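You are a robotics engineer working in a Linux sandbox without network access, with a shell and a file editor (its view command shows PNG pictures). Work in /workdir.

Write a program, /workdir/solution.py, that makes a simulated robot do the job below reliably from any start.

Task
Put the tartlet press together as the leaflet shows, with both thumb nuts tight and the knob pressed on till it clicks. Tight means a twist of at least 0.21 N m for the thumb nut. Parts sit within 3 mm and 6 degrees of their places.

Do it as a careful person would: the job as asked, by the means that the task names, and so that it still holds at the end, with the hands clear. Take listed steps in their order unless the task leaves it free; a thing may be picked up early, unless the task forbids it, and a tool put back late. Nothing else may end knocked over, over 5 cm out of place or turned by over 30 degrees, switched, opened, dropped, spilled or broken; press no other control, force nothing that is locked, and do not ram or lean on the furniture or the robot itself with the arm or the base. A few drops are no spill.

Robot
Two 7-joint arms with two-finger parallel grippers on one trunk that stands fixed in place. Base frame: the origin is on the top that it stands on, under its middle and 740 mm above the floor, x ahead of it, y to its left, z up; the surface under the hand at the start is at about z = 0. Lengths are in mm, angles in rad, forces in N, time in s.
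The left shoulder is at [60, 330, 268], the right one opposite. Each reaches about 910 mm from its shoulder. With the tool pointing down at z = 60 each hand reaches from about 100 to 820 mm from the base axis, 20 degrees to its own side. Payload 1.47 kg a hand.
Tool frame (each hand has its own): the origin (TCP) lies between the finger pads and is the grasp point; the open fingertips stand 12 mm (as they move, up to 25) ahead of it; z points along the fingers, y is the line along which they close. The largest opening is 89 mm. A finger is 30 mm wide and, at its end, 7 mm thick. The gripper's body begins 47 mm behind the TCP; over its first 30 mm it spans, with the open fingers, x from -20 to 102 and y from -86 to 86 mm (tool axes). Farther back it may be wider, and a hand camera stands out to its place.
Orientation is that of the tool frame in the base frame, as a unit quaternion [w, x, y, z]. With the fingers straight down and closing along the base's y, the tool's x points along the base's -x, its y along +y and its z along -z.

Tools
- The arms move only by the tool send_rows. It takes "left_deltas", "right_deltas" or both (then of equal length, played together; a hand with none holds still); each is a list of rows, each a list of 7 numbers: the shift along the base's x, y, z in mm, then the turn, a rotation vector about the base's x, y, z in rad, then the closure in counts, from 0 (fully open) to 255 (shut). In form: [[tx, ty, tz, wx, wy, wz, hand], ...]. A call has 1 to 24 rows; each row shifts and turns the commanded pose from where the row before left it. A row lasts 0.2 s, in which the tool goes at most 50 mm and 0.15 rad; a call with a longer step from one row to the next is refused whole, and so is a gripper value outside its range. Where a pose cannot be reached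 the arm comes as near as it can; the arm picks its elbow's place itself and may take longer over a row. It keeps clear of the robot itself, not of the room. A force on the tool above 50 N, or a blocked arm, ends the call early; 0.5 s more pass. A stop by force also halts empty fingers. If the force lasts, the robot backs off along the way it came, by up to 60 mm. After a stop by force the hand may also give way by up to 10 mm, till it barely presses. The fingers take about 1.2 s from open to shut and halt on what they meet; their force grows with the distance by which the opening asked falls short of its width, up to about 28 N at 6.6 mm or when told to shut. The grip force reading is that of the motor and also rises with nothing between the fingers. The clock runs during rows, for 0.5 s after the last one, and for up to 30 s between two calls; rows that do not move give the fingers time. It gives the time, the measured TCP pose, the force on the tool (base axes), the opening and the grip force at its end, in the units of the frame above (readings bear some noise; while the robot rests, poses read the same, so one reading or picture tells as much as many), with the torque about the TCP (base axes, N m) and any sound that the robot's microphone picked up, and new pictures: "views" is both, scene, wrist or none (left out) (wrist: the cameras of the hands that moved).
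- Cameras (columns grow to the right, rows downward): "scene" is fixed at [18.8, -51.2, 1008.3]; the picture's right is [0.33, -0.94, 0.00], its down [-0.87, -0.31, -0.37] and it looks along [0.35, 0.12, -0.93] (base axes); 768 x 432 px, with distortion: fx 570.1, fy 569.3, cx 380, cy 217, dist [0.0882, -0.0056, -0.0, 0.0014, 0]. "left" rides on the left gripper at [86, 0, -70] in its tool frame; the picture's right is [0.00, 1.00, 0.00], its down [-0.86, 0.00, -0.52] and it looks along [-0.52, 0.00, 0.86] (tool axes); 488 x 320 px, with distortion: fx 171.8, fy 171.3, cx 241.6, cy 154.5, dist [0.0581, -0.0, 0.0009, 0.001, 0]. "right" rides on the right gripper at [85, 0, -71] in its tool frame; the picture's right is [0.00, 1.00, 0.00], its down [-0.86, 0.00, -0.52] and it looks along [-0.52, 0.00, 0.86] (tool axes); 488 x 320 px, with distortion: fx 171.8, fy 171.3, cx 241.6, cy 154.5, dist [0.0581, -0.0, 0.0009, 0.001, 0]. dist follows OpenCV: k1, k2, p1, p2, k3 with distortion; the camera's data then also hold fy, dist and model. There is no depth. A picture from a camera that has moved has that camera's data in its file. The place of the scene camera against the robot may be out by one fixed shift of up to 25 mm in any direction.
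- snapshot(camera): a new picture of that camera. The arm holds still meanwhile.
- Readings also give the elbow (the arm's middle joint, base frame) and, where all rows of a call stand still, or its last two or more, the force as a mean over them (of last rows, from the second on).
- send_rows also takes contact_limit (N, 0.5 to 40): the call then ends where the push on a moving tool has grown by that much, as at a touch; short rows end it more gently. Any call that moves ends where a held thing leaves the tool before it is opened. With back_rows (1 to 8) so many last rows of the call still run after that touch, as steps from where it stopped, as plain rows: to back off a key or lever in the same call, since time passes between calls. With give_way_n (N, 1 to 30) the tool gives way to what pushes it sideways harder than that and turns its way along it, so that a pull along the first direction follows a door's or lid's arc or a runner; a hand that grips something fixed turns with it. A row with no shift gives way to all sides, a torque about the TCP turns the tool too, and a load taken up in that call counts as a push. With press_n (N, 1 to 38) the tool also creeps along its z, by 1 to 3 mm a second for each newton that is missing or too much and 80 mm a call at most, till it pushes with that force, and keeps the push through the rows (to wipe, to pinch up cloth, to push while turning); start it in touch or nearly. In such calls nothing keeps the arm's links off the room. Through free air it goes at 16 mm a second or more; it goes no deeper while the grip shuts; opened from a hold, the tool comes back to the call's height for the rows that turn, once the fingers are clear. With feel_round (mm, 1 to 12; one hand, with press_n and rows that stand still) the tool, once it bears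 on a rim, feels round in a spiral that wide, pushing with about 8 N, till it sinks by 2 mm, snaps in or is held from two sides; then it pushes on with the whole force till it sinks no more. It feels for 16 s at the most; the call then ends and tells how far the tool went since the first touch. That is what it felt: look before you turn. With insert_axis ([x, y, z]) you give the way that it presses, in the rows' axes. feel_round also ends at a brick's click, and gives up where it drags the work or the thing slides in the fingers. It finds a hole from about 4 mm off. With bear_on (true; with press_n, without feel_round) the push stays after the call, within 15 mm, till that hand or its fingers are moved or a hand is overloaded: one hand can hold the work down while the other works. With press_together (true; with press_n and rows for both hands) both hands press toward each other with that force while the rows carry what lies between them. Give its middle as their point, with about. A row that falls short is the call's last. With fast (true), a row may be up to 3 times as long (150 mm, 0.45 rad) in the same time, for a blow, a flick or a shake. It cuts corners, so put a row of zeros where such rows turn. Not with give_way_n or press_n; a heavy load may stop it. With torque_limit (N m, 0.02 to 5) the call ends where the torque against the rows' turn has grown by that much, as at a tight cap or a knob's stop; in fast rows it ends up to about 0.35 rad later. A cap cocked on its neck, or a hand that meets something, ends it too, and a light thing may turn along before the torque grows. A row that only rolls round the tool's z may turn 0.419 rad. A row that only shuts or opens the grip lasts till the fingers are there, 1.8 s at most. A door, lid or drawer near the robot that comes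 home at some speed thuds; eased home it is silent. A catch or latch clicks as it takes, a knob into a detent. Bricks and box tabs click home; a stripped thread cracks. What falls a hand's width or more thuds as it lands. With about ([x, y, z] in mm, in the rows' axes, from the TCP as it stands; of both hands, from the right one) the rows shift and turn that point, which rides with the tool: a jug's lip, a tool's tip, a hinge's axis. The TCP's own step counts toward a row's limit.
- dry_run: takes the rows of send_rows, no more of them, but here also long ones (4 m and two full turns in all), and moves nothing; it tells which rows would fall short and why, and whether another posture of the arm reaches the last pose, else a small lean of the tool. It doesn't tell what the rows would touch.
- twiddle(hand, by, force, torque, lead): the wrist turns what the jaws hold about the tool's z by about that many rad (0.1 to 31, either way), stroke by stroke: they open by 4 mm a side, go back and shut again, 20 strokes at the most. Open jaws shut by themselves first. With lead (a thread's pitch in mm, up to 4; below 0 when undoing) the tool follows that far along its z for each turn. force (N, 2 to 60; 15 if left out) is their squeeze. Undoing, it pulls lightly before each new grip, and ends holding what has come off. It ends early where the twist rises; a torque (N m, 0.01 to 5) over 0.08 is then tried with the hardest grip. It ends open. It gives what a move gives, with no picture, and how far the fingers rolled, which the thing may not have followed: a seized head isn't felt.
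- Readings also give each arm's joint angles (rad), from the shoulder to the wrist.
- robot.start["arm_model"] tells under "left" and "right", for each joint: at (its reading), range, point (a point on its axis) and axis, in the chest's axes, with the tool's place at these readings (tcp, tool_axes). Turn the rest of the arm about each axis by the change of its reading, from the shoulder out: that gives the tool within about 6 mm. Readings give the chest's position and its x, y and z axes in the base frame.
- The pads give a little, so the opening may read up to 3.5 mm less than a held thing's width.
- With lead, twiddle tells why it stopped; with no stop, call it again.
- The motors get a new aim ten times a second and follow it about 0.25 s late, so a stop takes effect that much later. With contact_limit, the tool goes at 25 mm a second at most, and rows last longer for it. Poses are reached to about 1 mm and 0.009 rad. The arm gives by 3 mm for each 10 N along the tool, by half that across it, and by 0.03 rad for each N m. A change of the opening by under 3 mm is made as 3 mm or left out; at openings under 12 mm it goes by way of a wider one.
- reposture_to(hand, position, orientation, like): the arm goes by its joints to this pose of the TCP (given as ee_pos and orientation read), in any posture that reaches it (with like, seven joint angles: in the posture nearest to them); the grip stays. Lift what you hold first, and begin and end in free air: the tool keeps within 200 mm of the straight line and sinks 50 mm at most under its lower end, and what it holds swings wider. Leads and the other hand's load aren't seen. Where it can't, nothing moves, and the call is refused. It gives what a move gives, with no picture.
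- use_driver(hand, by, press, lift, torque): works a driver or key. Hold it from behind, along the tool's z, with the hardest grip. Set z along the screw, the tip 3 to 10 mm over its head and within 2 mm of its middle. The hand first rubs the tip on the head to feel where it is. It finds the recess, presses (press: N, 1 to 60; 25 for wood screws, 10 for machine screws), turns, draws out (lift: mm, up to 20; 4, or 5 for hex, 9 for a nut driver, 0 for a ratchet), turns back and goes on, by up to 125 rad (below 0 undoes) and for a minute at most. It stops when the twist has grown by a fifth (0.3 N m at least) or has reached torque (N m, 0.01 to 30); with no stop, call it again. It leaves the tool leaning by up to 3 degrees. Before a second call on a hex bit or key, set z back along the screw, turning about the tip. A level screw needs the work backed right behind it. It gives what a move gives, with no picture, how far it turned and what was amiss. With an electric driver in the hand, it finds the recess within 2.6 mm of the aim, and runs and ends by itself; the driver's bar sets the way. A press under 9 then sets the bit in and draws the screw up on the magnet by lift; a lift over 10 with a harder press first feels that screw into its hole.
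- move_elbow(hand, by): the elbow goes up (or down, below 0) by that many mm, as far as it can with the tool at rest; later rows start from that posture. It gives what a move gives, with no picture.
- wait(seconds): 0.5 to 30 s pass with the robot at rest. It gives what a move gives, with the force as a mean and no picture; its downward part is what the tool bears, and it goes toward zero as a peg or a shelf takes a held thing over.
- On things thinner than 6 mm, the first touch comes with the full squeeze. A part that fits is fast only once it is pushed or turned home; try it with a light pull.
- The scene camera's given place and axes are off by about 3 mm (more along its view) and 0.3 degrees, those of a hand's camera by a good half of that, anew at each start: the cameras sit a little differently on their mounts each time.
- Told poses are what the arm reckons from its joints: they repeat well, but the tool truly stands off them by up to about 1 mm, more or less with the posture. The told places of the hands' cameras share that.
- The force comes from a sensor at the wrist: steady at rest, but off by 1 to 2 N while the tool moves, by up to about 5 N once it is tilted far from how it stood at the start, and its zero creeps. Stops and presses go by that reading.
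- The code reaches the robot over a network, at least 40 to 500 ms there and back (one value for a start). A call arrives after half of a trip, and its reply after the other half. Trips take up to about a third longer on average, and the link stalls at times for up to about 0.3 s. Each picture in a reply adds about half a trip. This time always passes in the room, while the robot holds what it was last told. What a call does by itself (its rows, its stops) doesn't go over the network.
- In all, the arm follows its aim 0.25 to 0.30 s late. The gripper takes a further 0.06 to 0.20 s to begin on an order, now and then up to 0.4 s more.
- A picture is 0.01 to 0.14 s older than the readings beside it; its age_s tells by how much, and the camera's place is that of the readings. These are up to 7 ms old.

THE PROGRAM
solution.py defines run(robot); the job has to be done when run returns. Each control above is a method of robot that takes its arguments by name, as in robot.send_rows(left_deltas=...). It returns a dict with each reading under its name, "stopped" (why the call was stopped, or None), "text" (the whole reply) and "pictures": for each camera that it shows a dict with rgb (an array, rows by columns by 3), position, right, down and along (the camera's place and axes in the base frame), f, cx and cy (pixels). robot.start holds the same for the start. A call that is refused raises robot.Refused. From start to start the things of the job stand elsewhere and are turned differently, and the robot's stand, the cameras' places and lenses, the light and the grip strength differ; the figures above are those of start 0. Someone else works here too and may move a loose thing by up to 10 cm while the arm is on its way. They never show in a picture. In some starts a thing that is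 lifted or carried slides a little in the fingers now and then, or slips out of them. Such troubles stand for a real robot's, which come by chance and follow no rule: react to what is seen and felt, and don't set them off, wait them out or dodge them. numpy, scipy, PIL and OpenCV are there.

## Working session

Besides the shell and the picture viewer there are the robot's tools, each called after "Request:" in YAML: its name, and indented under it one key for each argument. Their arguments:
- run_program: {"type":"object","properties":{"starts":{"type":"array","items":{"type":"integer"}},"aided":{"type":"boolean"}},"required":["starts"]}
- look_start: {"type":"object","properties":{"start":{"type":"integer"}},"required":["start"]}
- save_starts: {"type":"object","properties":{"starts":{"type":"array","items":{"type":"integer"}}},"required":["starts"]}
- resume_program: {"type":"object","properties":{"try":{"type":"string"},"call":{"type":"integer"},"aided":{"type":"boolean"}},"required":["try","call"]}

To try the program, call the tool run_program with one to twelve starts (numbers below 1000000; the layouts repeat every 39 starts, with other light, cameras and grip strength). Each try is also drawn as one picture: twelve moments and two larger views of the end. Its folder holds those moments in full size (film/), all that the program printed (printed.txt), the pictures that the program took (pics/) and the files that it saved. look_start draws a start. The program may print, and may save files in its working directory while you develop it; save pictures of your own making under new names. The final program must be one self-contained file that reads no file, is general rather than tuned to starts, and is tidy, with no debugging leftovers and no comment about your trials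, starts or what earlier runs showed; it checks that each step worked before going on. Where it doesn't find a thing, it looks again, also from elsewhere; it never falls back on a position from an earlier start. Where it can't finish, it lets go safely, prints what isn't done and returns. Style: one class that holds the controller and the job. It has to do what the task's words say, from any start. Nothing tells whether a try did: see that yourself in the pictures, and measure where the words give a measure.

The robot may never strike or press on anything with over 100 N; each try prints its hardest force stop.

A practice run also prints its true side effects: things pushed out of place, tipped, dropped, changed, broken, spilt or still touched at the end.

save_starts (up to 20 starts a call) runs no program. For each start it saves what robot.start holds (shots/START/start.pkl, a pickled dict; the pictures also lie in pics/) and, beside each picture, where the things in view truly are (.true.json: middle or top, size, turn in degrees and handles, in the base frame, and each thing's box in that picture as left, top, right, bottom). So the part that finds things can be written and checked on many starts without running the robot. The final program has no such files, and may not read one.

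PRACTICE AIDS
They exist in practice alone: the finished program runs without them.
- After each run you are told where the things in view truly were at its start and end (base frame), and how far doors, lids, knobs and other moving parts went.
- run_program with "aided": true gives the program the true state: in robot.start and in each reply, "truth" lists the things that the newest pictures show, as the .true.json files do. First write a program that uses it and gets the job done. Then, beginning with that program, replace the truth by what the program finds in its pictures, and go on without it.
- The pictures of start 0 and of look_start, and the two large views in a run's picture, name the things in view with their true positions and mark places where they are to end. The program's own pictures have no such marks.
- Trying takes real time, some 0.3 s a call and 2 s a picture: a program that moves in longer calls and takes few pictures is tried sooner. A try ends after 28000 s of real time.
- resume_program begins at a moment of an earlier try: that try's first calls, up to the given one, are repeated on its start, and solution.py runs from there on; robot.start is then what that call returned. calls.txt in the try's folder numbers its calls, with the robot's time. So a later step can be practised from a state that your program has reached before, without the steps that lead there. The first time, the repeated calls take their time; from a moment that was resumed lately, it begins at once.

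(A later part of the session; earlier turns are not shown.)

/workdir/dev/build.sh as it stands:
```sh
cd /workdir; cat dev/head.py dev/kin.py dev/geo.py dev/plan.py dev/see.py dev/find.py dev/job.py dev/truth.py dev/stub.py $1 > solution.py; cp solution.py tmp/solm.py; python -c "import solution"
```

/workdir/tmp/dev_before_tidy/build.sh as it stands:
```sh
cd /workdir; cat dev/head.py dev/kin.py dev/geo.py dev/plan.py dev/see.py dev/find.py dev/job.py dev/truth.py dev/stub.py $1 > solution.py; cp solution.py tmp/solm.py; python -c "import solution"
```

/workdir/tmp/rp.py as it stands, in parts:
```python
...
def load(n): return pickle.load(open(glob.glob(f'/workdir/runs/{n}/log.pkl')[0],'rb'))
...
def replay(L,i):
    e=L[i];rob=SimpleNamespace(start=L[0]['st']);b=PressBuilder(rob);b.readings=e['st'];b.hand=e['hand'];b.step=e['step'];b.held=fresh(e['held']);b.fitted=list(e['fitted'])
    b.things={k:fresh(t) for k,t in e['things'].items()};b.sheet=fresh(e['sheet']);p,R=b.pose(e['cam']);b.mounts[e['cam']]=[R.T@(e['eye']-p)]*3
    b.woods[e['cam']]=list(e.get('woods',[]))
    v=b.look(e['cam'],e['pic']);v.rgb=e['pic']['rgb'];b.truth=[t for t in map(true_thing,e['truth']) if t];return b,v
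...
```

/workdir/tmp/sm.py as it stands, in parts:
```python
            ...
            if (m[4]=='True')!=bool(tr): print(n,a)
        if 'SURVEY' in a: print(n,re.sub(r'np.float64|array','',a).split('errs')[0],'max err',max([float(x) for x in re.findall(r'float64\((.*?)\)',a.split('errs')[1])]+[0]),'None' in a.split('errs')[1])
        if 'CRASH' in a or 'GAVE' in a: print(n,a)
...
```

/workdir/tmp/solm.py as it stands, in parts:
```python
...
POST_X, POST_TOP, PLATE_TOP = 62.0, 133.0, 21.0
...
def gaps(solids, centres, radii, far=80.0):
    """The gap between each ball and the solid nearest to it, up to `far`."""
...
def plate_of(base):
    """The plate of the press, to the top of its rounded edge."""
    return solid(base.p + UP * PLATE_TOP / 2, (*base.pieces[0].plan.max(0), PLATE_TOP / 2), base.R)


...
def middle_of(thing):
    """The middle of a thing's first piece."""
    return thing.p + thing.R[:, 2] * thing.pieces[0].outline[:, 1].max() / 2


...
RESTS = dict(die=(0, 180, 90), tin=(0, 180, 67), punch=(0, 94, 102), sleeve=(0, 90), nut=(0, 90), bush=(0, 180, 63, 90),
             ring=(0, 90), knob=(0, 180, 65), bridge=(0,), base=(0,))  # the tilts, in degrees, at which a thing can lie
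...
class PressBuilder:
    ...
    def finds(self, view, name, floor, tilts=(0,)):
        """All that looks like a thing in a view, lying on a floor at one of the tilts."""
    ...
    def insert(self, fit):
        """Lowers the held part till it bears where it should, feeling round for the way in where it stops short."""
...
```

```bash
cd /workdir; cat dev/find.py; cat dev/see.py
```

```text
# Finding things

RESTS = dict(die=(0, 180, 90), tin=(0, 180, 67), punch=(0, 94, 102), sleeve=(0, 90), nut=(0, 90), bush=(0, 180, 63, 90),
             ring=(0, 90), knob=(0, 180, 65), bridge=(0,), base=(0,))  # the tilts, in degrees, at which a thing can lie
CELL = 12.0
TABLE = np.moveaxis(np.mgrid[-700:1100:CELL, -1100:1100:CELL, 0:1], 0, -1)[:, :, 0]  # a grid over all that may be table


def paint_of(view, kind):
    """The pixels that have a kind's colour, in plain light, in a glare or in the shade."""
    paint = view.hues[PAINTS.get(kind, 'grey')]
    return paint | {'base': view.hues['pink'], 'nut': view.glare, 'knob': view.light < -1.2}.get(kind, paint)


def covered(view, solids):
    """The pixels that show one of the solids, or nearly."""
    coarse = hidden(solids, view.eye, view.eye + 2000 * view.rays[::2, ::2])
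    return ndimage.binary_dilation(coarse).repeat(2, 0).repeat(2, 1)


def silhouette(view, thing):
    """A box of the picture round a thing, and the pixels in it that show the thing and that show its paint."""
    solids = solids_of(thing, slim=True)
    pixels = project(view, np.concatenate([s.centre + (CORNERS * s.half) @ s.axes.T for s in solids]))[:, ::-1]
    low, high = np.clip([pixels.min(0) - 8, pixels.max(0) + 9], 0, view.light.shape).astype(int)
    box = np.s_[low[0]:high[0], low[1]:high[1]]
    points = view.eye + 2000 * view.rays[box]
    count = len(solids_of(thing_at(thing.kind, thing.p, thing.R, thing.pieces[:1]), slim=True))
    first, others = hidden(solids[:count], view.eye, points), hidden(solids[count:], view.eye, points)
    if thing.kind in ('sleeve', 'tin') and is_spun(thing):  # but for its top, standing steel mirrors the table
        outline = thing.pieces[0].outline
        radius, height = max(outline, key=lambda point: (point[1] * np.sign(thing.R[2, 2]), point[0])) - (0.4, 0)
        top = solid(thing.p + height * thing.R[:, 2], (radius, radius, 0.2), thing.R, 2)
        return box, first, hidden([top], view.eye, points)
    return box, first | others, first & ~others if is_upright(thing) else first | others


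def likeness(view, thing):
    """The share of a thing that has its paint, the share round it that isn't wood, and how light its shades are."""
    box, whole, painted = silhouette(view, thing)
    rays, distance = view.rays[box], norm(middle_of(thing) - view.eye)
    painted[painted] = ~hidden(view.blockers, view.eye, view.eye + rays[painted] * (distance - 10))
    if painted.sum() < 6:
        return 0.0, 0.0, 0.0
    whole = ndimage.binary_dilation(whole, iterations=max(2, round(550 / distance)))
    rim = ndimage.binary_dilation(whole, iterations=3) & ~whole
    rim[rim] = ~hidden(view.blockers, view.eye, view.eye + rays[rim] * 2000)
    stray = (rim & ~view.hues['wood'][box]).sum() / (rim.sum() + 5)
    most = 0.6 if thing.kind == 'tin' and not is_spun(thing) else 1  # the rest of a tin on its side mirrors the table
    share = paint_of(view, thing.kind)[box][painted].mean() / most
    return min(share, 1), stray, np.percentile(view.light[box][painted], 25)


def placed(views, thing, reach, propped=False):
    """A thing shifted on its floor by up to `reach` to where the views show it, with notes on how well they do.

    One that may be propped on another is also raised and tipped. Its match lies between 0 and 1. Its sureness is less
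    where it doesn't stand out from the table, and its evidence grows with the length of the edges that it explains."""
    if propped:
        shifts, turns = reach * np.eye(3), 0.3 * (thing.R.T[1:] if thing.kind == 'bridge' else thing.R.T[:2])
    else:
        shifts, turns = reach * np.eye(3)[:2], [] if is_spun(thing) else [UP * min(reach / 50, 0.25)]
    motions = [(*shift, 0, 0, 0) for shift in shifts]
    motions += [(*np.cross(turn, thing.p - middle_of(thing)), *turn) for turn in turns]
    thing, strength = align(views, thing, motions)
    paint, stray, light = np.mean([likeness(view, thing) for view in views], 0)
    edges = [edges_in(view, thing) for view in views]
    length = sum(lengths.sum() for _, _, lengths, _ in edges)
    return SimpleNamespace(thing=thing, match=strength * paint, sureness=strength * (paint - stray), light=light,
                           shown=min(share for *_, share in edges),
                           evidence=max(strength - 0.35, 0) * (paint - stray) * length ** 0.6)


def guesses(view, kind, floor, tilts, masked):
    """For each patch of a kind's paint, the poses at rest on a floor whose silhouettes are most like the patch."""
    paint = np.uint8(paint_of(view, kind) & ~masked)
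    if kind == 'base':
        paint = cv2.morphologyEx(paint & view.hues['red'], cv2.MORPH_CLOSE, np.ones((35, 35))) & ~masked
    _, patches, sizes, centres = cv2.connectedComponentsWithStats(paint, connectivity=4)
    for k in 1 + np.flatnonzero(sizes[1:, 4] >= 10):
        ray, area = view.rays[round(centres[k, 1]), round(centres[k, 0])], sizes[k, 4]
        if view.eye[2] > -800 * ray[2] or ray[2] > -0.35:
            continue
        for tilt in tilts:
            trials = []
            for yaw in YAWS if tilt else YAWS[:12]:
                thing = resting(thing_at(kind, (0, 0, 0), rot_z(yaw) @ rot_x(np.radians(tilt))), floor)
                centre = thing.p + 80 * UP if (kind, tilt) == ('sleeve', 0) else middle_of(thing)
                drop = centre[2] - view.eye[2]
                thing.p += view.eye + ray / ray[2] * drop - centre
                box, _, painted = silhouette(view, thing)
                painted &= ~masked[box]
                if painted.any() and 0.3 < area / painted.sum() < 2.8:
                    way = view.rays[box][painted].mean(0)
                    thing.p += (ray / ray[2] - way / way[2]) * drop
                    box, _, painted = silhouette(view, thing)
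                    common = (patches[box][painted] == k).sum()
                    trials.append((common / (area + (painted & ~masked[box]).sum() - common), thing))
                if is_spun(thing) or not trials:
                    break
            trials.sort(key=lambda trial: -trial[0])
            yield from (thing for share, thing in trials[:4 if tilt else 1] if share > 0.35)


def ground_in(view, image, height=0.0):
    """An image of the view laid out over the table, at a height; zero where the view is too slant."""
    points = TABLE + height * UP
    steep = view.eye[2] - height > 0.33 * norm(points - view.eye, axis=-1)
    return sample(np.float32(image), project(view, points)) * steep


def wood_votes(view):
    """For each cell of the table: above zero if a view shows it bare, below if it shows something else there."""
    wood = ndimage.binary_opening(ground_in(view, view.hues['wood']) > 0.9, np.ones((4, 4)))
    return np.where(wood, 1, -0.8 * (ground_in(view, ~view.hues['wood'] & ~covered(view, view.robot)) > 0.9))


def shown_well(view, solids):
    """The cells of the table on which a view would show a small part whole and large enough."""
    free = ndimage.binary_erosion(~covered(view, solids), iterations=4)
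    return (ground_in(view, free) > 0.9) & (norm(TABLE - view.eye, axis=-1) < 620)


def find_sheet(views):
    """The leaflet's sheet, as printed paper that leans back from the wood in front of it, if the views show it."""
    heights, evidence, counts = np.array([0, 15, 60, 110, 160]), 0, 0
    for view in views:
        ink = (view.hues['red'] | view.hues['pink']) & (cv2.blur(np.float32(view.hues['grey']), (25, 25)) > 0.4)
        paper = 0.25 + np.minimum(cv2.GaussianBlur(np.float32(ink), (0, 0), 14) * 25, 0.75)
        free = ~covered(view, view.robot)
        printed = np.where(cv2.medianBlur(np.uint8(view.hues['wood']), 9), -1, paper) * free
        evidence = evidence + np.array([ground_in(view, printed, z) for z in heights])
        counts = counts + np.array([ground_in(view, free, z) for z in heights])
        view.blockers = view.robot
    layers = np.pad(evidence / np.maximum(counts, 1), ((0, 0), (25, 25), (25, 25)))
    marks = [(0, x, -22, -1 / 25) for x in np.linspace(-195, 195, 9)]  # layer, place and weight
    for layer, y in enumerate(heights[1:] * np.tan(SHEET_LEAN), 1):
        marks += [(layer, x, y, 1 / 75) for x in np.linspace(-195, 195, 9)]
        marks += [(layer, x, y, -1 / 50) for x in (-228, 228)]
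    marks, (rows, columns), best, sheet = np.array(marks), TABLE.shape[:2], 0.58, None
    for yaw in np.arange(0, 2 * np.pi, 0.05):
        offsets = 25 + np.round(marks[:, 1:3] @ rot_z(yaw)[:2, :2].T / CELL).astype(int)
        score = sum(weight * layers[int(layer), i:i + rows, j:j + columns]
                    for (layer, _, _, weight), (i, j) in zip(marks, offsets))
        if score.max() > best:
            best = score.max()
            sheet = thing_at('sheet', TABLE.reshape(-1, 3)[score.argmax()], rot_z(yaw) @ rot_x(-SHEET_LEAN))
    if sheet:
        sheet, strength = align(views, sheet, [(25, 0, 0, 0, 0, 0), (0, 25, 0, 0, 0, 0), (0, 0, 0, 0, 0, 0.1)])
        if strength > 0.56:
            return sheet
    return None


# Pictures

HUES = dict(  # logarithms of red over green and of blue over green, less those of the table
    wood=(0, 0), grey=(-0.165, 0.27), red=(0.6, 0.23), pink=(0.27, 0.48), yellow=(0.07, -0.55), blue=(-0.48, 0.68),
    green=(-0.62, -0.07))
PAINTS = dict(base='red', die='blue', ring='pink', nut='yellow', bush='green')  # all else is grey
LIGHTNESS = dict(knob=(-9, -0.68), tin=(-0.85, -0.18), punch=(-0.15, 9))  # of their darker parts, in the same way
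WOOD = np.array([0.19, -0.32, -0.43])  # the table against the hand's white shell
OPPONENTS = np.float32([(0.3, 1.5, 0), (0.4, -1.5, -1.5), (0.3, 0, 1.5)])  # lightness and two contrasts of colour
SHELL_ROW = 276  # from here down a hand's camera shows that shell


def view_of(picture, eye, woods):
    """A hand camera's picture made ready for use; `woods` are the hues that the table had in its earlier ones.

    The view's edges are the products of its gradients, at twice its size."""
    rgb = picture['rgb'].astype(np.float32)
    soft = cv2.GaussianBlur(rgb, (0, 0), 0.7)
    colour = np.log(soft + 6) @ np.float32([(1, 0, 0), (-1, -1, 1), (0, 1, 0)])
    wood = np.median(colour[-20:, 200:290], (0, 1)) + WOOD
    wood[:2] = np.median(woods or [wood[:2]], 0)
    rgb, soft, colour = rgb[:SHELL_ROW], soft[:SHELL_ROW], colour[:SHELL_ROW]
    for _ in range(2):
        alike = colour[norm(colour[..., :2] - wood[:2], axis=-1) < 0.14]
        wood = np.median(np.vstack([alike, np.tile(wood, (1500, 1))]), 0)
    colour -= wood
    nearest = norm(colour[..., None, :2] - np.float32(list(HUES.values())), axis=-1).argmin(-1)
    opposed = cv2.resize(soft, None, fx=2, fy=2, interpolation=cv2.INTER_CUBIC) @ OPPONENTS
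    light = cv2.resize(cv2.GaussianBlur(rgb.max(-1), (0, 0), 8) + 30, None, fx=2, fy=2)[..., None]
    across, down = (cv2.Sobel(opposed, -1, *order, scale=0.25) / light for order in ((1, 0), (0, 1)))
    matrix = np.array([(picture['f'], 0, picture['cx']), (0, picture['fy'], picture['cy']), (0, 0, 1)])
    axes = np.array([picture['right'], picture['down'], picture['along']], float)
    dist = np.array(picture['dist'], float)
    pixels = np.float32(np.indices(nearest.shape)[::-1]).reshape(2, -1).T
    rays = np.c_[cv2.undistortPoints(pixels[:, None], matrix, dist)[:, 0], np.ones(len(pixels))] @ axes
    return SimpleNamespace(
        eye=eye, axes=axes, matrix=matrix, dist=dist, blockers=[],
        rays=np.float32(rays / norm(rays, axis=1)[:, None]).reshape(rgb.shape),
        hues={name: nearest == k for k, name in enumerate(HUES)},
        light=colour[..., 2], glare=soft[..., 1] > 235, wood=wood[:2],
        edges=np.stack([(a * b).sum(-1) for a, b in ((across, across), (across, down), (down, down))], -1))


def project(view, points):
    """Pixels of points; those behind the camera come out far off the picture."""
    x, y, z = np.moveaxis((points - view.eye) @ view.axes.T, -1, 0)
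    z = np.maximum(z, 0.2 * np.hypot(x, y) + 1e-6)
    x, y, (k1, k2, p1, p2, _) = x / z, y / z, view.dist
    r = x * x + y * y
    grown = 1 + r * k1 + np.minimum(r, 4) ** 2 * k2
    bent = np.stack([x * grown + 2 * p1 * x * y + p2 * (r + 2 * x * x),
                     y * grown + 2 * p2 * x * y + p1 * (r + 2 * y * y)], -1)
    return bent * np.diag(view.matrix)[:2] + view.matrix[:2, 2]


def sample(image, pixels):
    """The image at pixels of shape (rows, columns, 2); zero off its edge."""
    return cv2.remap(image, np.float32(pixels), None, cv2.INTER_LINEAR)


def hidden(solids, eye, points):
    """Whether one of the solids lies between the eye and each point."""
    lines, blocked = points.reshape(-1, 3) - eye, np.zeros(points.shape[:-1], bool)
    lengths = (lines * lines).sum(1)
    for s in solids:
        middle, k = s.centre - eye, s.rounded
        along = np.maximum(lines @ middle, 0)
        near = np.flatnonzero(middle @ middle - along * along / lengths < s.half @ s.half)
        start, way = -middle @ s.axes, lines[near] @ s.axes + 1e-9
        mid, reach = -start / way, s.half / np.abs(way)
        if k:
            square = (way[:, :k] ** 2).sum(1, keepdims=True)
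            mid[:, :k] = -(way[:, :k] @ start[:k])[:, None] / square
            reach[:, :k] = np.sqrt(np.maximum(mid[:, :1] ** 2 - (start[:k] @ start[:k] - s.half[0] ** 2) / square, 0))
        blocked.flat[near] |= np.maximum((mid - reach).max(1), 0) < np.minimum((mid + reach).min(1), 1)
    return blocked


def edges_of(thing, eye, spacing):
    """Short stretches (n, 2, 3) of the creases and outlines of a thing that face the eye."""
    eye, stretches = (eye - thing.p) @ thing.R, []
    for piece in thing.pieces:
        radius, height = piece.outline.T[:, :, None, None]
        here = np.concatenate([radius * piece.plan + piece.at, height + 0 * piece.plan[:, :1]], -1)
        beside, slope = np.roll(here, -1, 1), np.diff(piece.outline, axis=0)
        normal = np.cross((beside - here)[:-1] + (beside - here)[1:], here[1:] - here[:-1])
        front = (normal * (eye - here[:-1])).sum(-1) > 0
        sharp = np.abs(wrap(np.diff(np.arctan2(slope[:, 1], slope[:, 0]))))[:, None] > 1
        rim = (front[:-1] != front[1:]) | (front[1:] & sharp)
        side = (front != np.roll(front, 1, 1)) | (front & (slope[:, 1:] > 0) & (piece.plan is not CIRCLE))
        for a, b in (*zip(here[1:-1][rim], beside[1:-1][rim]), *zip(here[:-1][side], here[1:][side])):
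            cuts = a + np.linspace(0, 1, int(norm(b - a) / spacing) + 2)[:, None] * (b - a)
            stretches.append(np.stack([cuts[:-1], cuts[1:]], 1))
    return thing.p + np.concatenate(stretches) @ thing.R.T


def edges_in(view, thing):
    """The edge points of a thing that show in a view, their normals and lengths there, and their share of all."""
    ends = edges_of(thing, view.eye, norm(thing.p - view.eye) / 50)
    ends = ends[~hidden(solids_of(thing, slim=True), view.eye, ends.mean(1))]
    points, pixels = ends.mean(1), project(view, ends)
    way = pixels[:, 1] - pixels[:, 0]
    length = norm(way, axis=1)
    shown = ((pixels > 2) & (pixels < np.array(view.light.shape[::-1]) - 3)).all((1, 2)) & (length > 1e-3)
    shown[shown] = ~hidden(view.blockers, view.eye, points[shown] + 0.004 * (view.eye - points[shown]))
    return points[shown], way[shown, ::-1] * (1, -1) / length[shown, None], length[shown], shown.mean()


def displaced(thing, motion):
    turn = Rotation.from_rotvec(motion[3:]).as_matrix()
    return thing_at(thing.kind, thing.p + motion[:3], turn @ thing.R, thing.pieces)


def flow_of(view, points, middle, motions):
    """How far the pixels of points go with each of the motions, whose turns are about a middle."""
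    moved = [points + 0.05 * (motion[:3] + np.cross(motion[3:], points - middle)) for motion in motions]
    return (project(view, np.array(moved)) - project(view, points)) / 0.05


def align(views, thing, motions, stiffness=0.02):
    """Moves a thing till its edges lie on those of the views; gives it and how strong its edges are there (0 to 1).

    Each of the motions, a shift and a turn, is the most that it may be moved that way."""
    motions, spent, span = np.array(motions, float), 0, np.ones(len(motions))
    for _ in range(3):
        seen = [(view, *edges_in(view, thing)[:3]) for view in views]
        seen = [(view, project(view, points), flow_of(view, points, thing.p, motions), normal, length)
                for view, points, normal, length in seen if len(points) > 5]
        if not seen:
            return thing, 0.0
        sweep = np.max([norm(flow, axis=2).mean(1) for _, _, flow, _, _ in seen], 0)
        counts = np.clip(sweep * span, 4, (40, 22, 9, 4, 3)[len(motions) - 1])
        grid = np.meshgrid(*(np.linspace(-s, s, 2 * int(c) + 1) for s, c in zip(span, counts)))
        trials, score = np.stack(grid, -1).reshape(-1, len(span)), 0
        for view, pixels, flow, normal, length in seen:
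            shifts = np.tensordot(np.float32(2 * trials), np.float32(flow), 1)
            products = sample(view.edges, shifts + np.float32(2 * pixels + 0.5))
            weights = np.float32(np.c_[normal[:, 0] ** 2, 2 * normal.prod(1), normal[:, 1] ** 2])
            strength = np.sqrt(np.abs(np.einsum('knc,nc->kn', products, weights)))
            score = score + (strength / (strength + 0.06)) @ length
        score /= sum(length.sum() for *_, length in seen)
        best = np.argmax(score - stiffness * ((spent + trials) ** 2).sum(1))
        thing, spent, span = displaced(thing, trials[best] @ motions), spent + trials[best], 1.3 * span / counts
    return thing, score[best]
```

```bash
cd /workdir; cat dev/geo.py | sed -n 1,208p
```

```text
# Shapes of the robot and of the things (mm)

UP = np.array([0.0, 0.0, 1.0])
OTHER = {'left': 'right', 'right': 'left'}
ARM_BALLS = np.array([  # link, x, y, z, radius, for the right arm
    (0, 0, 0, 0, 50), (0, 0, 45, 0, 50), (1, 0, 85, 0, 50), (1, 0, 85, 55, 48), (1, 0, 60, 105, 48), (1, 0, 0, 120, 48),
    (1, 0, 0, 175, 48), (2, 0, 0, 230, 48), (2, 20, 0, 275, 48), (2, 52, -10, 293, 46), (3, 0, -55, 0, 46),
    (3, 0, -92, 0, 42), (3, -38, -92, 35, 42), (3, -70, -85, 70, 42), (3, -77, -40, 75, 44), (3, -77, 0, 85, 44),
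    (3, -77, 0, 135, 44), (4, 0, 0, -155, 44), (4, 0, -30, -115, 36), (4, 0, -60, -85, 28), (4, 0, -65, -45, 28),
    (4, 0, -50, 0, 38), (5, 0, 0, 0, 40), (5, -40, 0, 0, 44), (5, -76, 0, -10, 40), (5, -76, 0, 35, 39),
    (5, -76, 0, 75, 39)])
PALM_BALLS = np.array([  # x, y, z, radius in the tool frame
    (0, 0, -67, 25), (0, 30, -67, 25), (0, -30, -67, 25), (0, 14, -100, 39), (0, -14, -100, 39), (0, 0, -135, 42),
    (-38, 0, -98, 27), (93, 0, -80, 25), (72, 0, -98, 15), (52, 0, -110, 15)])
FINGER_BALLS = np.array([  # the same from the inner edge of a fingertip
    (-10, 4, -5, 5.5), (0, 4, -5, 5.5), (10, 4, -5, 5.5), (-9, 6, -17, 7), (9, 6, -17, 7), (-8, 6, -30, 8),
    (8, 6, -30, 8), (0, 10, -46, 17), (0, 26, -58, 13), (0, 35, -72, 14)])
POST_X, POST_TOP, PLATE_TOP = 62.0, 133.0, 21.0
SHEET_WIDTH, SHEET_LENGTH, SHEET_LEAN = 420.0, 306.0, np.radians(30)
YAWS = np.arange(24) * np.pi / 12
CORNERS = np.indices((2, 2, 2)).reshape(3, -1).T * 2 - 1
CIRCLE = np.c_[np.cos(np.arange(32) * np.pi / 16), np.sin(np.arange(32) * np.pi / 16)]


def turned(*outline, x=0.0):
    """A round piece; its outline, in (radius, z) pairs, runs up the outside and down the inside."""
    return SimpleNamespace(at=np.array([x, 0.0]), plan=CIRCLE, outline=np.array(outline, float))


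def tube(inner, outer, height):
    return turned((inner, 0), (outer, 0), (outer, height), (inner, height), (inner, 0))


def block(a, b, low, high, at=(0, 0)):
    """A square piece with the half length a and the half width b."""
    return SimpleNamespace(at=np.array(at, float), plan=np.array([(a, b), (-a, b), (-a, -b), (a, -b)]),
                           outline=np.array([(0, low), (1, low), (1, high), (0, high)], float))


SHAPES = dict(
    base=[block(89.5, 57.3, 0, 18), turned((31, PLATE_TOP), (31, 27), (30, 27), (30, PLATE_TOP)),
          *(turned((5, PLATE_TOP), (5, 114), (4, 115), (4, 131), (3, POST_TOP), (0, POST_TOP), x=x)
            for x in (-POST_X, POST_X))],
    rack=[block(75, 30, 0, 12)],
    die=[turned((0, 0), (29, 0), (29, 24), (24, 24), (17, 12), (0, 12))],
    tin=[turned((0, 0), (17.5, 0), (26.6, 22), (16.5, 1), (0, 1))],
    punch=[turned((0, 0), (15.3, 0), (24.3, 19), (24.3, 28), (0, 28)),
           turned((5, 28), (5, 104), (4, 105), (4, 115), (3, 116.5), (0, 116.5))],
    sleeve=[tube(6, 9.7, 80)],
    bridge=[block(79, 17, 0, 16), *(turned((r + 1, 16), (r, 16), (r, 0), (r + 1, 0), x=x)
                                    for x, r in ((-POST_X, 5.8), (0, 9.5), (POST_X, 5.8)))],
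    nut=[tube(5, 14.2, 14)],
    bush=[turned((5.8, 0), (9, 0), (9, 12), (15, 12), (15, 24), (5.8, 24), (5.8, 0))],
    ring=[tube(5.5, 12, 10.5)],
    knob=[turned((4, 3), (4, 0), (11, 0), (11, 9), (17, 13.5), (20.4, 18), (21.3, 22), (20.4, 26), (17, 30.3),
                 (10.6, 34), (0, 35.5))],
    sheet=[block(SHEET_WIDTH / 2, 0.5, 0, SHEET_LENGTH)],
    fingers=[block(15, 3.5, -21, 10.4, (0.4, y)) for y in (-47.9, 47.9)])


def solid(centre, half, axes=np.eye(3), rounded=0, pad=0.0, below=False):
    """A box or, with two or three of its axes rounded, a cylinder or a ball.

    The arms keep `pad` away from it; one that lies `below` the shoulders counts only from the elbow on."""
    return SimpleNamespace(centre=np.asarray(centre, float), half=np.asarray(half, float), axes=axes, rounded=rounded,
                           pad=pad, below=below)


def pillar(x, y, radius, low, high, pad=0.0, below=False):
    return solid((x, y, (low + high) / 2), (radius, radius, (high - low) / 2), rounded=2, pad=pad, below=below)


BODY_MARGIN = 25.0  # the arms' controller keeps this far from the robot's own body
TRUNK = [pillar(0, 0, 50, 0, 45, 6), pillar(0, 0, 40, 45, 97), solid((0, 0, 106), (72, 27, 9)),
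         pillar(-80, 0, 37, 95, 110), pillar(-80, 0, 20, 110, 128),
         solid((-78, 0, 415), (20, 20, 310), rot_y(-0.254), 2, 10), pillar(-135, 0, 100, 690, 910, BODY_MARGIN)]
TRUNK += [pillar(x, y, 64, 0, 14, BODY_MARGIN) for x, y, _ in SHOULDER.values()]
TRUNK += [solid((x - 62, y, 40), (28, 35, 30), pad=BODY_MARGIN) for x, y, _ in SHOULDER.values()]
TRUNK += [pillar(x, y, 50, 0, z, BODY_MARGIN, below=True) for x, y, z in SHOULDER.values()]


def solids_of(thing, slim=False):
    """Boxes and cylinders that hold a thing or, if slim, lie just within it."""
    found = []
    for piece in thing.pieces:
        for a, b in zip(piece.outline, piece.outline[1:]):
            cuts = np.linspace(a, b, 2 + int(abs(b[0] - a[0]) / 3) * slim) if b[1] > a[1] else []
            for (r0, z0), (r1, z1) in zip(cuts, cuts[1:]):
                half = np.r_[(min if slim else max)(r0, r1) * piece.plan.max(0), (z1 - z0) / 2] - 0.4 * slim
                centre = thing.p + thing.R @ (*piece.at, (z0 + z1) / 2)
                found.append(solid(centre, half, thing.R, 2 * (piece.plan is CIRCLE)))
    return found


def balls_of(thing):
    """Balls that cover a thing."""
    balls = []
    for s in solids_of(thing):
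        long = 2 if s.rounded else 0
        girth = s.half[0] if s.rounded else norm(s.half[1:])
        count = int(np.ceil(s.half[long] / max(girth, 8) * 1.5))
        step = s.half[long] / count
        balls += [(*(s.centre + s.axes[:, long] * k * step), np.hypot(girth, step)) for k in range(1 - count, count, 2)]
    return np.array(balls)


def fingertip(opening):
    """How far the fingertips stand ahead of the TCP."""
    return np.interp(opening, (0, 18.8, 32.8, 46.8, 60.8, 74.8, 88.8), (24.4, 25.1, 24.7, 23.3, 20.7, 17.0, 12.1))


def hand_balls(opening):
    finger = FINGER_BALLS + (0, opening / 2, fingertip(opening), 0)
    return np.vstack([PALM_BALLS, finger, finger * (1, -1, 1, 1)])


def arm_balls(hand, q, tool_balls):
    """Centres (..., n, 3), radii and link numbers of the balls of an arm and of those that ride on its tool."""
    frames = link_frames(hand, q)
    links = np.r_[ARM_BALLS[:, 0], np.full(len(tool_balls), 7)]
    balls = np.vstack([ARM_BALLS[:, 1:] * (1, SIDE[hand], 1, 1), tool_balls])
    centres = [frames[k][0][..., None, :] + balls[links == k, :3] @ transposed(frames[k][1]) for k in np.unique(links)]
    return np.concatenate(centres, -2), balls[:, 3], links


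def gaps(solids, centres, radii, far=80.0):
    """The gap between each ball and the solid nearest to it, up to `far`."""
    points, radii = centres.reshape(-1, 3), np.broadcast_to(radii, centres.shape[:-1]).ravel()
    gap, lengths = np.full(len(points), far), (points * points).sum(-1)
    for s in solids:
        reach = norm(s.half) + s.pad + far + 50
        near = np.flatnonzero(lengths - 2 * points @ s.centre + s.centre @ s.centre < reach ** 2)
        q = np.abs((points[near] - s.centre) @ s.axes)
        q[:, :s.rounded] = norm(q[:, :s.rounded], axis=1, keepdims=True)
        q = (q - s.half)[:, max(s.rounded - 1, 0):]
        distance = norm(np.maximum(q, 0), axis=1) + np.minimum(q.max(1), 0)
        gap[near] = np.minimum(gap[near], distance - s.pad - radii[near])
    return gap.reshape(centres.shape[:-1])


def arm_clearance(hand, q, tool_balls, solids):
    """The least gap between an arm and the solids, the table or itself; links are given more room than the hand."""
    centres, radii, links = arm_balls(hand, q, tool_balls)
    gap, outer = gaps([s for s in solids if not s.below], centres, radii), links >= 3
    below = gaps([s for s in solids if s.below], centres[..., outer, :], radii[outer])
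    gap[..., outer] = np.minimum(gap[..., outer], below)
    gap = np.minimum(gap, np.where(radii > 20, centres[..., 2] - radii, np.inf)) - np.where(links < 7, 10, 0)
    a, b = np.nonzero((links[:, None] + 3 <= links) & (radii > 12))
    own = norm(centres[..., a, :] - centres[..., b, :], axis=-1) - radii[a] - radii[b] - BODY_MARGIN * (links[a] == 0)
    return np.minimum(gap.min(-1), 2 * own.min(-1))


def plate_of(base):
    """The plate of the press, to the top of its rounded edge."""
    return solid(base.p + UP * PLATE_TOP / 2, (*base.pieces[0].plan.max(0), PLATE_TOP / 2), base.R)


def leaflet_behind(sheet):
    """The leaflet as a slab behind its sheet."""
    half = np.array([SHEET_WIDTH / 2, 80, SHEET_LENGTH / 2])
    return solid(sheet.p + sheet.R @ (half * (0, 1, 1)), half, sheet.R, pad=8)


def slab_beyond(distance, axes, height, below=False):
    """A solid that begins at a distance from the robot, along the first of the axes."""
    return solid(axes[:, 0] * (distance + 300), (300, 2000, height), axes, below=below)


def thing_at(kind, p, R=np.eye(3), pieces=None):
    return SimpleNamespace(kind=kind, p=np.array(p, float), R=np.array(R, float), pieces=pieces or SHAPES[kind],
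                           seen_from=np.inf)


def joined(base, parts):
    """A base and the parts that stand upright on it, as one thing."""
    places = [(part, base.R.T @ (part.p - base.p)) for part in parts]
    pieces = [SimpleNamespace(at=piece.at + p[:2], plan=piece.plan, outline=piece.outline + (0, p[2]))
              for part, p in places for piece in part.pieces]
    return thing_at(base.kind, base.p, base.R, base.pieces + pieces)


def middle_of(thing):
    """The middle of a thing's first piece."""
    return thing.p + thing.R[:, 2] * thing.pieces[0].outline[:, 1].max() / 2


def turned_over(thing):
    return thing_at(thing.kind, 2 * middle_of(thing) - thing.p, thing.R * (-1, 1, -1))


def is_upright(thing):
    return thing.R[2, 2] > 0.97


def is_spun(thing):
    """Whether a thing looks the same however it is turned about the vertical."""
    return thing.pieces[0].plan is CIRCLE and abs(thing.R[2, 2]) > 0.97


def floor_of(thing):
    """The height of the lowest point of a round or level thing."""
    return thing.p[2] + min((piece.outline @ (-norm(thing.R[2, :2]), thing.R[2, 2])).min() for piece in thing.pieces)


def resting(thing, floor):
    return thing_at(thing.kind, thing.p + UP * (floor - floor_of(thing)), thing.R)
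```

```bash
cd /workdir; cat dev/stub.py; cat runs/026_start416/printed.txt | uniq -c | head -20; cut -c1-170 runs/026_start416/notes.txt | sed -n '/ring/,$p' | head -60
```

```text
import pickle,time
from scipy.spatial.distance import cdist
MODE=dict(survey=False)
class Aided(PressBuilder):
    def __init__(s,robot):
        super().__init__(robot);s.log=[];s.t0=time.time();s.c0=time.process_time();s.truth=[];s.stack=[]
    def say(s,*a): print(f"[{s.readings['clock']:.0f}|{time.process_time()-s.c0:.0f}]",*a,flush=True,file=open('notes.txt','a'))
    def command(s,control,**k):
        if time.time()-s.t0>5000: raise SystemError('too long')
        try: return super().command(control,**k)
        except s.robot.Refused as e: s.say('REFUSED',e,k.get('hand'),s.reading('joint angles',k.get('hand')).round(2).tolist(),np.round(k.get('like',0),2).tolist());raise
        finally:
            r=s.readings;extra={a:b for a,b in r.items() if not(a.startswith(('left','right','chest')) or a in('truth','text','pictures','clock','stopped','arm_model','stops so far'))}
            opt={a:b for a,b in k.items() if a in('contact_limit','press_n','feel_round','torque_limit')}
            if (opt and 'torque_limit' not in opt) or extra or r['stopped']: s.say('   ',opt,s.reading('ee_pos'),'F',s.reading('contact_force'),'w',s.reading('gripper_width'),(r['stopped'] or '')[:110],extra or '')
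    def reposture(s,hand,q):
        s.trace.append(link_frames(hand,np.linspace(s.reading('joint angles',hand),q,8))[7][0]);ok=super().reposture(hand,q);d=np.abs(s.reading('joint angles',hand)-q).max()
        if d>.15: s.say('posture off',hand,round(d,2),q.round(2),s.reading('joint angles',hand))
        return ok
    def go_to_start_of(s,plans):
        p=super().go_to_start_of(plans)
        if not p: s.say('NO WAY',len(plans));return p
        s.say('plan',p.hand,p.p.round(),'yaw',round(heading(p.R[:,0]),2),'lean',round(np.arcsin(p.R[2,0]),2),'rise',round(p.rise),'cost',round(p.cost,1));return p
    def travel(s,hand,goal):
        s.trace=[];ok=super().travel(hand,goal)
        if s.held and hand==s.hand and s.trace:
            P=np.vstack(s.trace);d=cdist(P[:,:2],TABLE[s.bare][:,:2]).min(1).max()
            if P[:,2].max()>380 or d>70: s.say('CARRY top',P[:,2].max().round(),'off table',d.round(),'length',norm(np.diff(P,axis=0),axis=1).sum().round())
        return ok
    def look(s,hand=None,picture=None):
        hand=hand or s.hand;r=s.robot.start
        if picture is None: r=s.robot.snapshot(camera=hand);picture=r['pictures'][hand]
        s.truth=[t for t in map(true_thing,r.get('truth',[])) if t];cp=lambda t:t and thing_at(t.kind,t.p,t.R)
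        e=dict(tag='/'.join(s.stack),cam=hand,pic=picture,truth=r.get('truth',[]),st={k:v for k,v in s.readings.items() if k not in('pictures','truth','text','arm_model')},held=cp(s.held),hand=s.hand,fitted=list(s.fitted),things={k:cp(v) for k,v in s.things.items()},sheet=cp(s.sheet),step=s.step)
        e['woods']=list(s.woods[hand]);s.log.append(e);before=s.held
        v=super().look(hand,picture);e['eye']=v.eye
        if s.held:
            t=s.near(s.in_hand());d=t and s.pose()[1].T@(s.mid(s.in_hand())-t.centre)
            if s.held is not before or t and norm(d)>2.5: s.say(f'HELD #{len(s.log)-1}',s.held.kind,'moved' if s.held is not before else 'kept',(s.held.p-before.p).round(1),'tilt',round(np.degrees(np.arccos(s.in_hand().R[2,2]))),'| err',t and d.round(1),'true tilt',t and t.tilt)
        return v
    def mid(s,t): return t.p+t.R[:,2]*{'base':POST_TOP,'punch':116.5,'rack':12}.get(t.kind,t.pieces[0].outline[:,1].max())/2
    def near(s,t): return min([u for u in s.truth if u.kind==t.kind],key=lambda u:norm(u.centre-s.mid(t)),default=None)
    def err(s,t):
        u=s.near(t)
        if not u: return '?'
        d=(s.mid(t)-u.centre)[:2].round(1).tolist();tl=round(np.degrees(np.arccos(min(1,t.R[2,2]))))
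        return f'{d}'+(f' yaw {np.degrees(wrap(heading(t.R[:,0])-heading(u.R[:,0]),np.pi)):.1f}' if t.kind in('base','bridge','rack') else '')+(f' tilt {tl}/{u.tilt}' if tl or u.tilt else '')
    def note(s,name,thing,view):
        old=s.things.get(name);super().note(name,thing,view);u=s.near(thing)
        if old and norm(old.p-thing.p)>9 or s.truth and (not u or norm((s.mid(thing)-u.centre)[:2])>8): s.say(f'NOTE #{len(s.log)-1}',name,old and old.p.round(),'->',thing.p.round(),'err',s.err(thing))
    def check(s,name,view,planned):
        super().check(name,view,planned)
        s.say(f'  check #{len(s.log)-1}',name,'z',round(s.pose()[0][2]),'err',s.err(s.things[name]),'' if s.things[name] is not planned else 'NOT UPDATED')
    def is_home(s,name,view):
        ok=super().is_home(name,view);f=placed([view],s.on_press(name),3)
        s.say(f'HOME #{len(s.log)-1}',name,ok,round(f.sureness,2),'shown',round(f.shown,2),'true',(lambda u:u and (u.centre-s.mid(s.on_press(name))).round(1))(s.near(s.on_press(name))));return ok
    def survey(s):
        try: super().survey()
        finally:
            T=[t for e in s.log for t in map(true_thing,e['truth']) if t];s.truth=T
            lf=[t for t in T if t.kind=='leaflet']
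            s.say('SURVEY views',len(s.log),'sheet',s.sheet and lf and ((s.sheet.p-lf[0].p).round()[:2],round(np.degrees(wrap(heading(s.sheet.R[:,0])-heading(lf[0].R[:,0]))))),'missing',[n for n in(*SOUGHT,'rack') if n not in s.things],
                  'errs',{n:(lambda u:u and round(norm((s.mid(t)-u.centre)[:2]),1))(s.near(t)) for n,t in s.things.items()})
        if MODE['survey']: raise SystemError('survey only')
    def save(s): pickle.dump(s.log,open('log.pkl','wb'))
def _wrap(n):
    f=getattr(Aided,n)
    def g(s,*a,**k):
        s.stack.append(n)
        if n!='survey': s.say('>>',n,*[x for x in a if isinstance(x,str)])
        try: return f(s,*a,**k)
        except RuntimeError as e:
            if len(s.stack)==1: s.say('TROUBLE',n,e)
            raise
        finally: s.stack.pop()
    setattr(Aided,n,g)
for _n in('look_from_start','survey','search','take','fit','set_down','fasten_again','withdraw'): _wrap(_n)
def run(robot):
    b=Aided(robot)
    try: b.run()
    except SystemError as e: b.say('GAVE UP',e)
    except Exception:
        import traceback;b.say('CRASH',traceback.format_exc())
    finally: b.save();b.say('end',b.fitted)
      1 ring: the part slipped out of the fingers
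      1 ring: no hand reaches the part
      1 ring: the ring could not be made out
      7 ring: no hand reaches the part
      1 ring: the ring could not be made out
     10 ring: no hand reaches the part
      1 Stopped: the ring could not be fitted. Not done: ring, knob.
[808|77] >> take ring
[813|80] plan left [ 149. -135.   27.] yaw -1.05 lean 0.0 rise 190 cost -0.7
[814|80]   check #68 ring z 218 err [0.3, -0.7] 
[821|80]   check #69 ring z 73 err [0.7, -0.7] 
[828|80]     {'contact_limit': 4} [ 149.8 -135.7   27.5] F [ 0.1 -0.4 -0.4] w 40.8  
[828|80]   check #70 ring z 28 err [1.2, -0.6] 
[835|80] >> fit ring
[837|81]     {} [342.5  50.8 236.7] F [ 1.1  0.4 -0.1] w 0.0 stopped (left hand): the held thing left the tool; the commanded pose is now the measured one {'heard': 'thud
[837|81] TROUBLE fit the part slipped out of the fingers
[838|81] >> search ring
[842|81] plan left [264.  82. 300.] yaw 0.82 lean 0.4 rise 0 cost -1.3
[844|81] HOME #71 ring False 0.0 shown 0.9 true [ -11.   -57.3 -107.8]
[848|82] plan left [172. -85. 170.] yaw 0.16 lean 0.65 rise 0 cost -1.0
[854|82] plan left [236. 161. 170.] yaw 0.27 lean 0.65 rise 0 cost 0.2
[861|83] plan left [ 326. -143.  170.] yaw 0.27 lean 0.65 rise 0 cost -1.1
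[870|83] plan left [455. 122. 170.] yaw -1.61 lean 0.65 rise 0 cost -1.1
[880|84] plan left [202.  22. 170.] yaw 0.39 lean 0.65 rise 0 cost -1.0
[889|84] plan left [435. -67. 170.] yaw -2.69 lean 0.65 rise 0 cost 0.2
[895|85] plan left [333. 136. 170.] yaw -1.89 lean 0.65 rise 0 cost -0.9
[905|86] plan left [278. -62. 170.] yaw 0.91 lean 0.65 rise 0 cost -0.7
[915|86] plan left [433.  35. 170.] yaw -2.18 lean 0.65 rise 0 cost -1.0
[924|87] plan left [275.  64. 170.] yaw 0.62 lean 0.65 rise 0 cost -0.6
[929|88] plan left [359. -46. 170.] yaw 0.62 lean 0.65 rise 0 cost -1.0
[930|89] >> take ring
[930|90] TROUBLE take no hand reaches the part
[934|90] >> search ring
[941|90] plan left [401.  81. 300.] yaw -1.94 lean 0.4 rise 0 cost -1.3
[948|91] plan left [294. -87. 300.] yaw 0.22 lean 0.4 rise 0 cost -1.3
[957|91] plan left [411. 214. 300.] yaw -2.18 lean 0.4 rise 0 cost -1.2
[962|92] plan left [126. 138. 300.] yaw 3.14 lean 0.4 rise 0 cost -0.9
[963|93] NOTE #86 ring [342.  20.  12.] -> [348.  20.  12.] err [4.0, -9.1] tilt 90/0
[966|93] plan left [354. 208. 170.] yaw -2.0 lean 0.65 rise 0 cost -1.2
[975|94] plan left [ 225. -106.  170.] yaw -0.4 lean 0.65 rise 0 cost -0.9
[982|94] plan left [512.  29. 170.] yaw -1.89 lean 0.65 rise 0 cost -1.0
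[991|95] plan left [231. 116. 170.] yaw 0.51 lean 0.65 rise 0 cost -0.5
[998|96] plan left [ 368. -119.  170.] yaw 0.51 lean 0.65 rise 0 cost -1.1
[1004|96] posture off left 0.16 [ 1.42  0.01 -0.69  2.14 -0.1   0.97  0.12] [ 1.26   0.007 -0.524  2.14  -0.113  0.97   0.129]
[1007|96] plan left [420. 125. 170.] yaw -1.77 lean 0.65 rise 0 cost -1.0
[1016|98] plan left [235.  -7. 170.] yaw -0.17 lean 0.65 rise 0 cost -0.9
[1025|98] plan left [439. -31. 170.] yaw -2.45 lean 0.65 rise 0 cost -0.9
[1030|99] plan left [319. 107. 170.] yaw -2.45 lean 0.65 rise 0 cost 0.5
[1038|100] plan left [315. -53. 170.] yaw 2.35 lean 0.65 rise 0 cost -0.4
[1042|100] plan left [411.  47. 170.] yaw -3.14 lean 0.65 rise 0 cost -0.7
[1043|102] TROUBLE search the ring could not be made out
[1047|102] >> search ring
[1055|102] plan left [264. -13. 300.] yaw 1.2 lean 0.4 rise 0 cost -1.2
[1058|103] plan left [229.   1. 300.] yaw 1.1 lean 0.4 rise 0 cost -1.2
[1068|103] plan left [538. -27. 300.] yaw -2.58 lean 0.4 rise 0 cost -0.5
[1069|104] NOTE #100 ring [348.  20.  12.] -> [333.  26.  12.] err [-10.3, -2.9] tilt 90/0
[1073|104] plan left [505. 129. 170.] yaw -2.2 lean 0.65 rise 0 cost -1.1
[1082|105] plan left [149.  64. 170.] yaw 1.0 lean 0.65 rise 0 cost 0.1
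[1092|105] plan left [352. 189. 170.] yaw -2.08 lean 0.65 rise 0 cost -1.2
[1101|106] plan left [219. -74. 170.] yaw -0.48 lean 0.65 rise 0 cost -0.9
[1109|106] plan left [473.  22. 170.] yaw -1.97 lean 0.65 rise 0 cost -1.0
[1114|107] plan left [241. 115. 170.] yaw -1.97 lean 0.65 rise 0 cost -0.4
[1125|108] plan left [341. -90. 170.] yaw 1.23 lean 0.65 rise 0 cost -0.8
[1135|108] plan left [399. 107. 170.] yaw -1.85 lean 0.65 rise 0 cost -0.9
[1145|109] plan left [242.  12. 170.] yaw 0.55 lean 0.65 rise 0 cost -1.2
[1154|110] plan left [400. -19. 170.] yaw -2.53 lean 0.65 rise 0 cost -1.0
[1159|111] plan left [317.  92. 170.] yaw -2.53 lean 0.65 rise 0 cost -0.6
```

```bash
cd /workdir; sh dev/build.sh; cat > tmp/t416.py <<'E'
import sys;sys.path.insert(0,'tmp')
from rp import *
L=load('026_start416')
allf=[];V=[];ims=[]
for i in range(71,100):
    b,v=replay(L,i);name='ring'
    out=[]
    for fl in (0,PLATE_TOP):
        for f in b.finds(v,name,fl,RESTS['ring']):
            out.append((fl,f));
    print(i,L[i]['tag'],[(fl,middle_of(f.thing).round().tolist(),round(f.thing.R[2,2],1),round(f.sureness,2),round(f.evidence,2),round(float(gaps([plate_of(b.things['base'])],middle_of(f.thing)[None],0)[0]),1)) for fl,f in out][:5])
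E
python tmp/t416.py 2>&1 | sed 's/np.float64//g' | cut -c1-330
```

```text
71 search [(0, [337.0, 19.0, 12.0], (0.0), (0.64), (3.0), 2.9), (21.0, [343.0, 24.0, 26.0], (1.0), (0.72), (4.97), 5.3), (21.0, [342.0, 28.0, 33.0], (0.0), (0.43), (2.03), 12.0), (21.0, [344.0, 20.0, 33.0], (0.0), (0.59), (3.19), 12.0)]
72 search [(21.0, [341.0, 23.0, 26.0], (1.0), (0.7), (6.03), 5.3), (21.0, [339.0, 21.0, 33.0], (0.0), (0.68), (4.71), 12.0), (21.0, [339.0, 21.0, 33.0], (0.0), (0.63), (4.64), 12.0), (21.0, [339.0, 21.0, 33.0], (0.0), (0.68), (4.79), 12.0), (21.0, [339.0, 21.0, 33.0], (0.0), (0.63), (4.65), 12.0)]
73 search [(21.0, [342.0, 24.0, 26.0], (1.0), (0.67), (5.8), 5.3), (21.0, [341.0, 26.0, 33.0], (0.0), (0.64), (4.33), 12.0), (21.0, [341.0, 26.0, 33.0], (0.0), (0.6), (4.28), 12.0), (21.0, [340.0, 26.0, 33.0], (0.0), (0.63), (4.15), 12.0)]
74 search [(21.0, [342.0, 23.0, 26.0], (1.0), (0.68), (6.12), 5.3), (21.0, [342.0, 21.0, 33.0], (0.0), (0.62), (4.68), 12.0), (21.0, [343.0, 21.0, 33.0], (0.0), (0.65), (4.66), 12.0), (21.0, [343.0, 21.0, 33.0], (0.0), (0.62), (4.72), 12.0), (21.0, [343.0, 21.0, 33.0], (0.0), (0.65), (4.7), 12.0)]
75 search []
76 search [(21.0, [341.0, 24.0, 26.0], (1.0), (0.7), (5.98), 5.3), (21.0, [337.0, 24.0, 33.0], (0.0), (0.61), (3.72), 12.0), (21.0, [342.0, 24.0, 33.0], (0.0), (0.47), (3.2), 12.0), (21.0, [337.0, 25.0, 33.0], (0.0), (0.6), (3.67), 12.0), (21.0, [342.0, 24.0, 33.0], (0.0), (0.51), (3.47), 12.0)]
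77 search [(21.0, [341.0, 25.0, 26.0], (1.0), (0.7), (5.99), 5.3), (21.0, [342.0, 24.0, 33.0], (0.0), (0.49), (3.28), 12.0), (21.0, [342.0, 24.0, 33.0], (0.0), (0.53), (3.28), 12.0), (21.0, [342.0, 24.0, 33.0], (0.0), (0.53), (3.72), 12.0), (21.0, [342.0, 24.0, 33.0], (0.0), (0.56), (3.61), 12.0)]
78 search [(21.0, [340.0, 24.0, 26.0], (1.0), (0.68), (5.63), 5.3)]
79 search [(21.0, [342.0, 24.0, 26.0], (1.0), (0.73), (6.39), 5.3), (21.0, [340.0, 21.0, 33.0], (0.0), (0.57), (3.4), 12.0), (21.0, [342.0, 26.0, 33.0], (0.0), (0.52), (3.51), 12.0), (21.0, [344.0, 26.0, 33.0], (0.0), (0.59), (3.61), 12.0)]
80 search [(21.0, [341.0, 24.0, 26.0], (1.0), (0.7), (6.08), 5.3)]
81 search [(21.0, [342.0, 24.0, 26.0], (1.0), (0.71), (6.28), 5.3), (21.0, [344.0, 22.0, 33.0], (0.0), (0.52), (3.0), 12.0)]
82 search [(21.0, [343.0, 24.0, 26.0], (1.0), (0.73), (6.44), 5.3), (21.0, [344.0, 21.0, 33.0], (0.0), (0.53), (3.12), 12.0), (21.0, [345.0, 21.0, 33.0], (0.0), (0.56), (3.35), 12.0)]
83 search [(21.0, [341.0, 24.0, 26.0], (1.0), (0.7), (4.78), 5.3)]
84 search [(21.0, [342.0, 23.0, 26.0], (1.0), (0.75), (5.24), 5.3), (21.0, [341.0, 20.0, 33.0], (0.0), (0.6), (2.88), 12.0), (21.0, [344.0, 27.0, 33.0], (0.0), (0.64), (3.51), 12.0)]
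85 search []
86 search [(0, [346.0, 15.0, 12.0], (0.0), (0.63), (2.54), 1.0), (0, [346.0, 15.0, 12.0], (0.0), (0.67), (3.35), 0.6), (21.0, [338.0, 26.0, 26.0], (1.0), (0.71), (4.65), 5.3), (21.0, [337.0, 27.0, 33.0], (0.0), (0.66), (3.59), 12.0), (21.0, [337.0, 28.0, 33.0], (0.0), (0.62), (3.61), 12.0)]
87 search []
88 search [(21.0, [341.0, 22.0, 26.0], (1.0), (0.68), (6.18), 5.3), (21.0, [340.0, 21.0, 33.0], (0.0), (0.64), (4.55), 12.0), (21.0, [340.0, 19.0, 33.0], (0.0), (0.61), (4.56), 12.0), (21.0, [341.0, 21.0, 33.0], (0.0), (0.63), (4.37), 12.0), (21.0, [340.0, 20.0, 33.0], (0.0), (0.59), (4.39), 12.0)]
89 search [(21.0, [342.0, 24.0, 26.0], (1.0), (0.61), (4.95), 5.3), (21.0, [342.0, 23.0, 33.0], (0.0), (0.53), (3.65), 12.0), (21.0, [343.0, 23.0, 33.0], (0.0), (0.57), (3.68), 12.0), (21.0, [344.0, 24.0, 33.0], (0.0), (0.59), (3.99), 12.0), (21.0, [344.0, 24.0, 33.0], (0.0), (0.61), (3.88), 12.0)]
90 search [(21.0, [342.0, 24.0, 26.0], (1.0), (0.67), (5.8), 5.3), (21.0, [341.0, 25.0, 33.0], (0.0), (0.6), (4.0), 12.0), (21.0, [341.0, 25.0, 33.0], (0.0), (0.59), (3.9), 12.0), (21.0, [341.0, 24.0, 33.0], (0.0), (0.57), (4.09), 12.0), (21.0, [341.0, 24.0, 33.0], (0.0), (0.56), (4.0), 12.0)]
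91 search []
92 search []
93 search [(21.0, [341.0, 23.0, 26.0], (1.0), (0.71), (6.11), 5.3), (21.0, [338.0, 22.0, 33.0], (0.0), (0.54), (3.18), 12.0), (21.0, [344.0, 25.0, 33.0], (0.0), (0.45), (3.06), 12.0)]
94 search [(0, [333.0, 22.0, 12.0], (0.0), (0.57), (3.35), 2.7), (0, [335.0, 23.0, 12.0], (0.0), (0.54), (2.9), 0.5), (21.0, [341.0, 24.0, 26.0], (1.0), (0.68), (5.95), 5.3), (21.0, [341.0, 24.0, 33.0], (0.0), (0.51), (3.5), 12.0), (21.0, [341.0, 24.0, 33.0], (0.0), (0.51), (3.11), 12.0)]
95 search [(21.0, [340.0, 25.0, 26.0], (1.0), (0.7), (6.13), 5.3)]
96 search [(21.0, [342.0, 25.0, 26.0], (1.0), (0.71), (6.27), 5.3), (21.0, [344.0, 26.0, 33.0], (0.0), (0.59), (3.6), 12.0), (21.0, [344.0, 26.0, 33.0], (0.0), (0.57), (3.94), 12.0), (21.0, [339.0, 21.0, 33.0], (0.0), (0.57), (3.45), 12.0), (21.0, [343.0, 26.0, 33.0], (0.0), (0.56), (3.75), 12.0)]
97 search [(21.0, [341.0, 25.0, 26.0], (1.0), (0.75), (6.49), 5.3)]
98 search [(21.0, [342.0, 25.0, 26.0], (1.0), (0.71), (4.91), 5.3), (21.0, [346.0, 24.0, 33.0], (0.0), (0.45), (2.05), 12.0), (21.0, [343.0, 24.0, 33.0], (0.0), (0.49), (2.55), 12.0), (21.0, [344.0, 25.0, 33.0], (0.0), (0.46), (2.38), 12.0)]
99 search [(21.0, [342.0, 25.0, 26.0], (1.0), (0.75), (5.39), 5.3), (21.0, [346.0, 24.0, 33.0], (0.0), (0.51), (2.54), 12.0), (21.0, [347.0, 24.0, 33.0], (0.0), (0.52), (2.93), 12.0), (21.0, [346.0, 25.0, 33.0], (0.0), (0.48), (2.41), 12.0), (21.0, [347.0, 25.0, 33.0], (0.0), (0.47), (2.68), 12.0)]
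```

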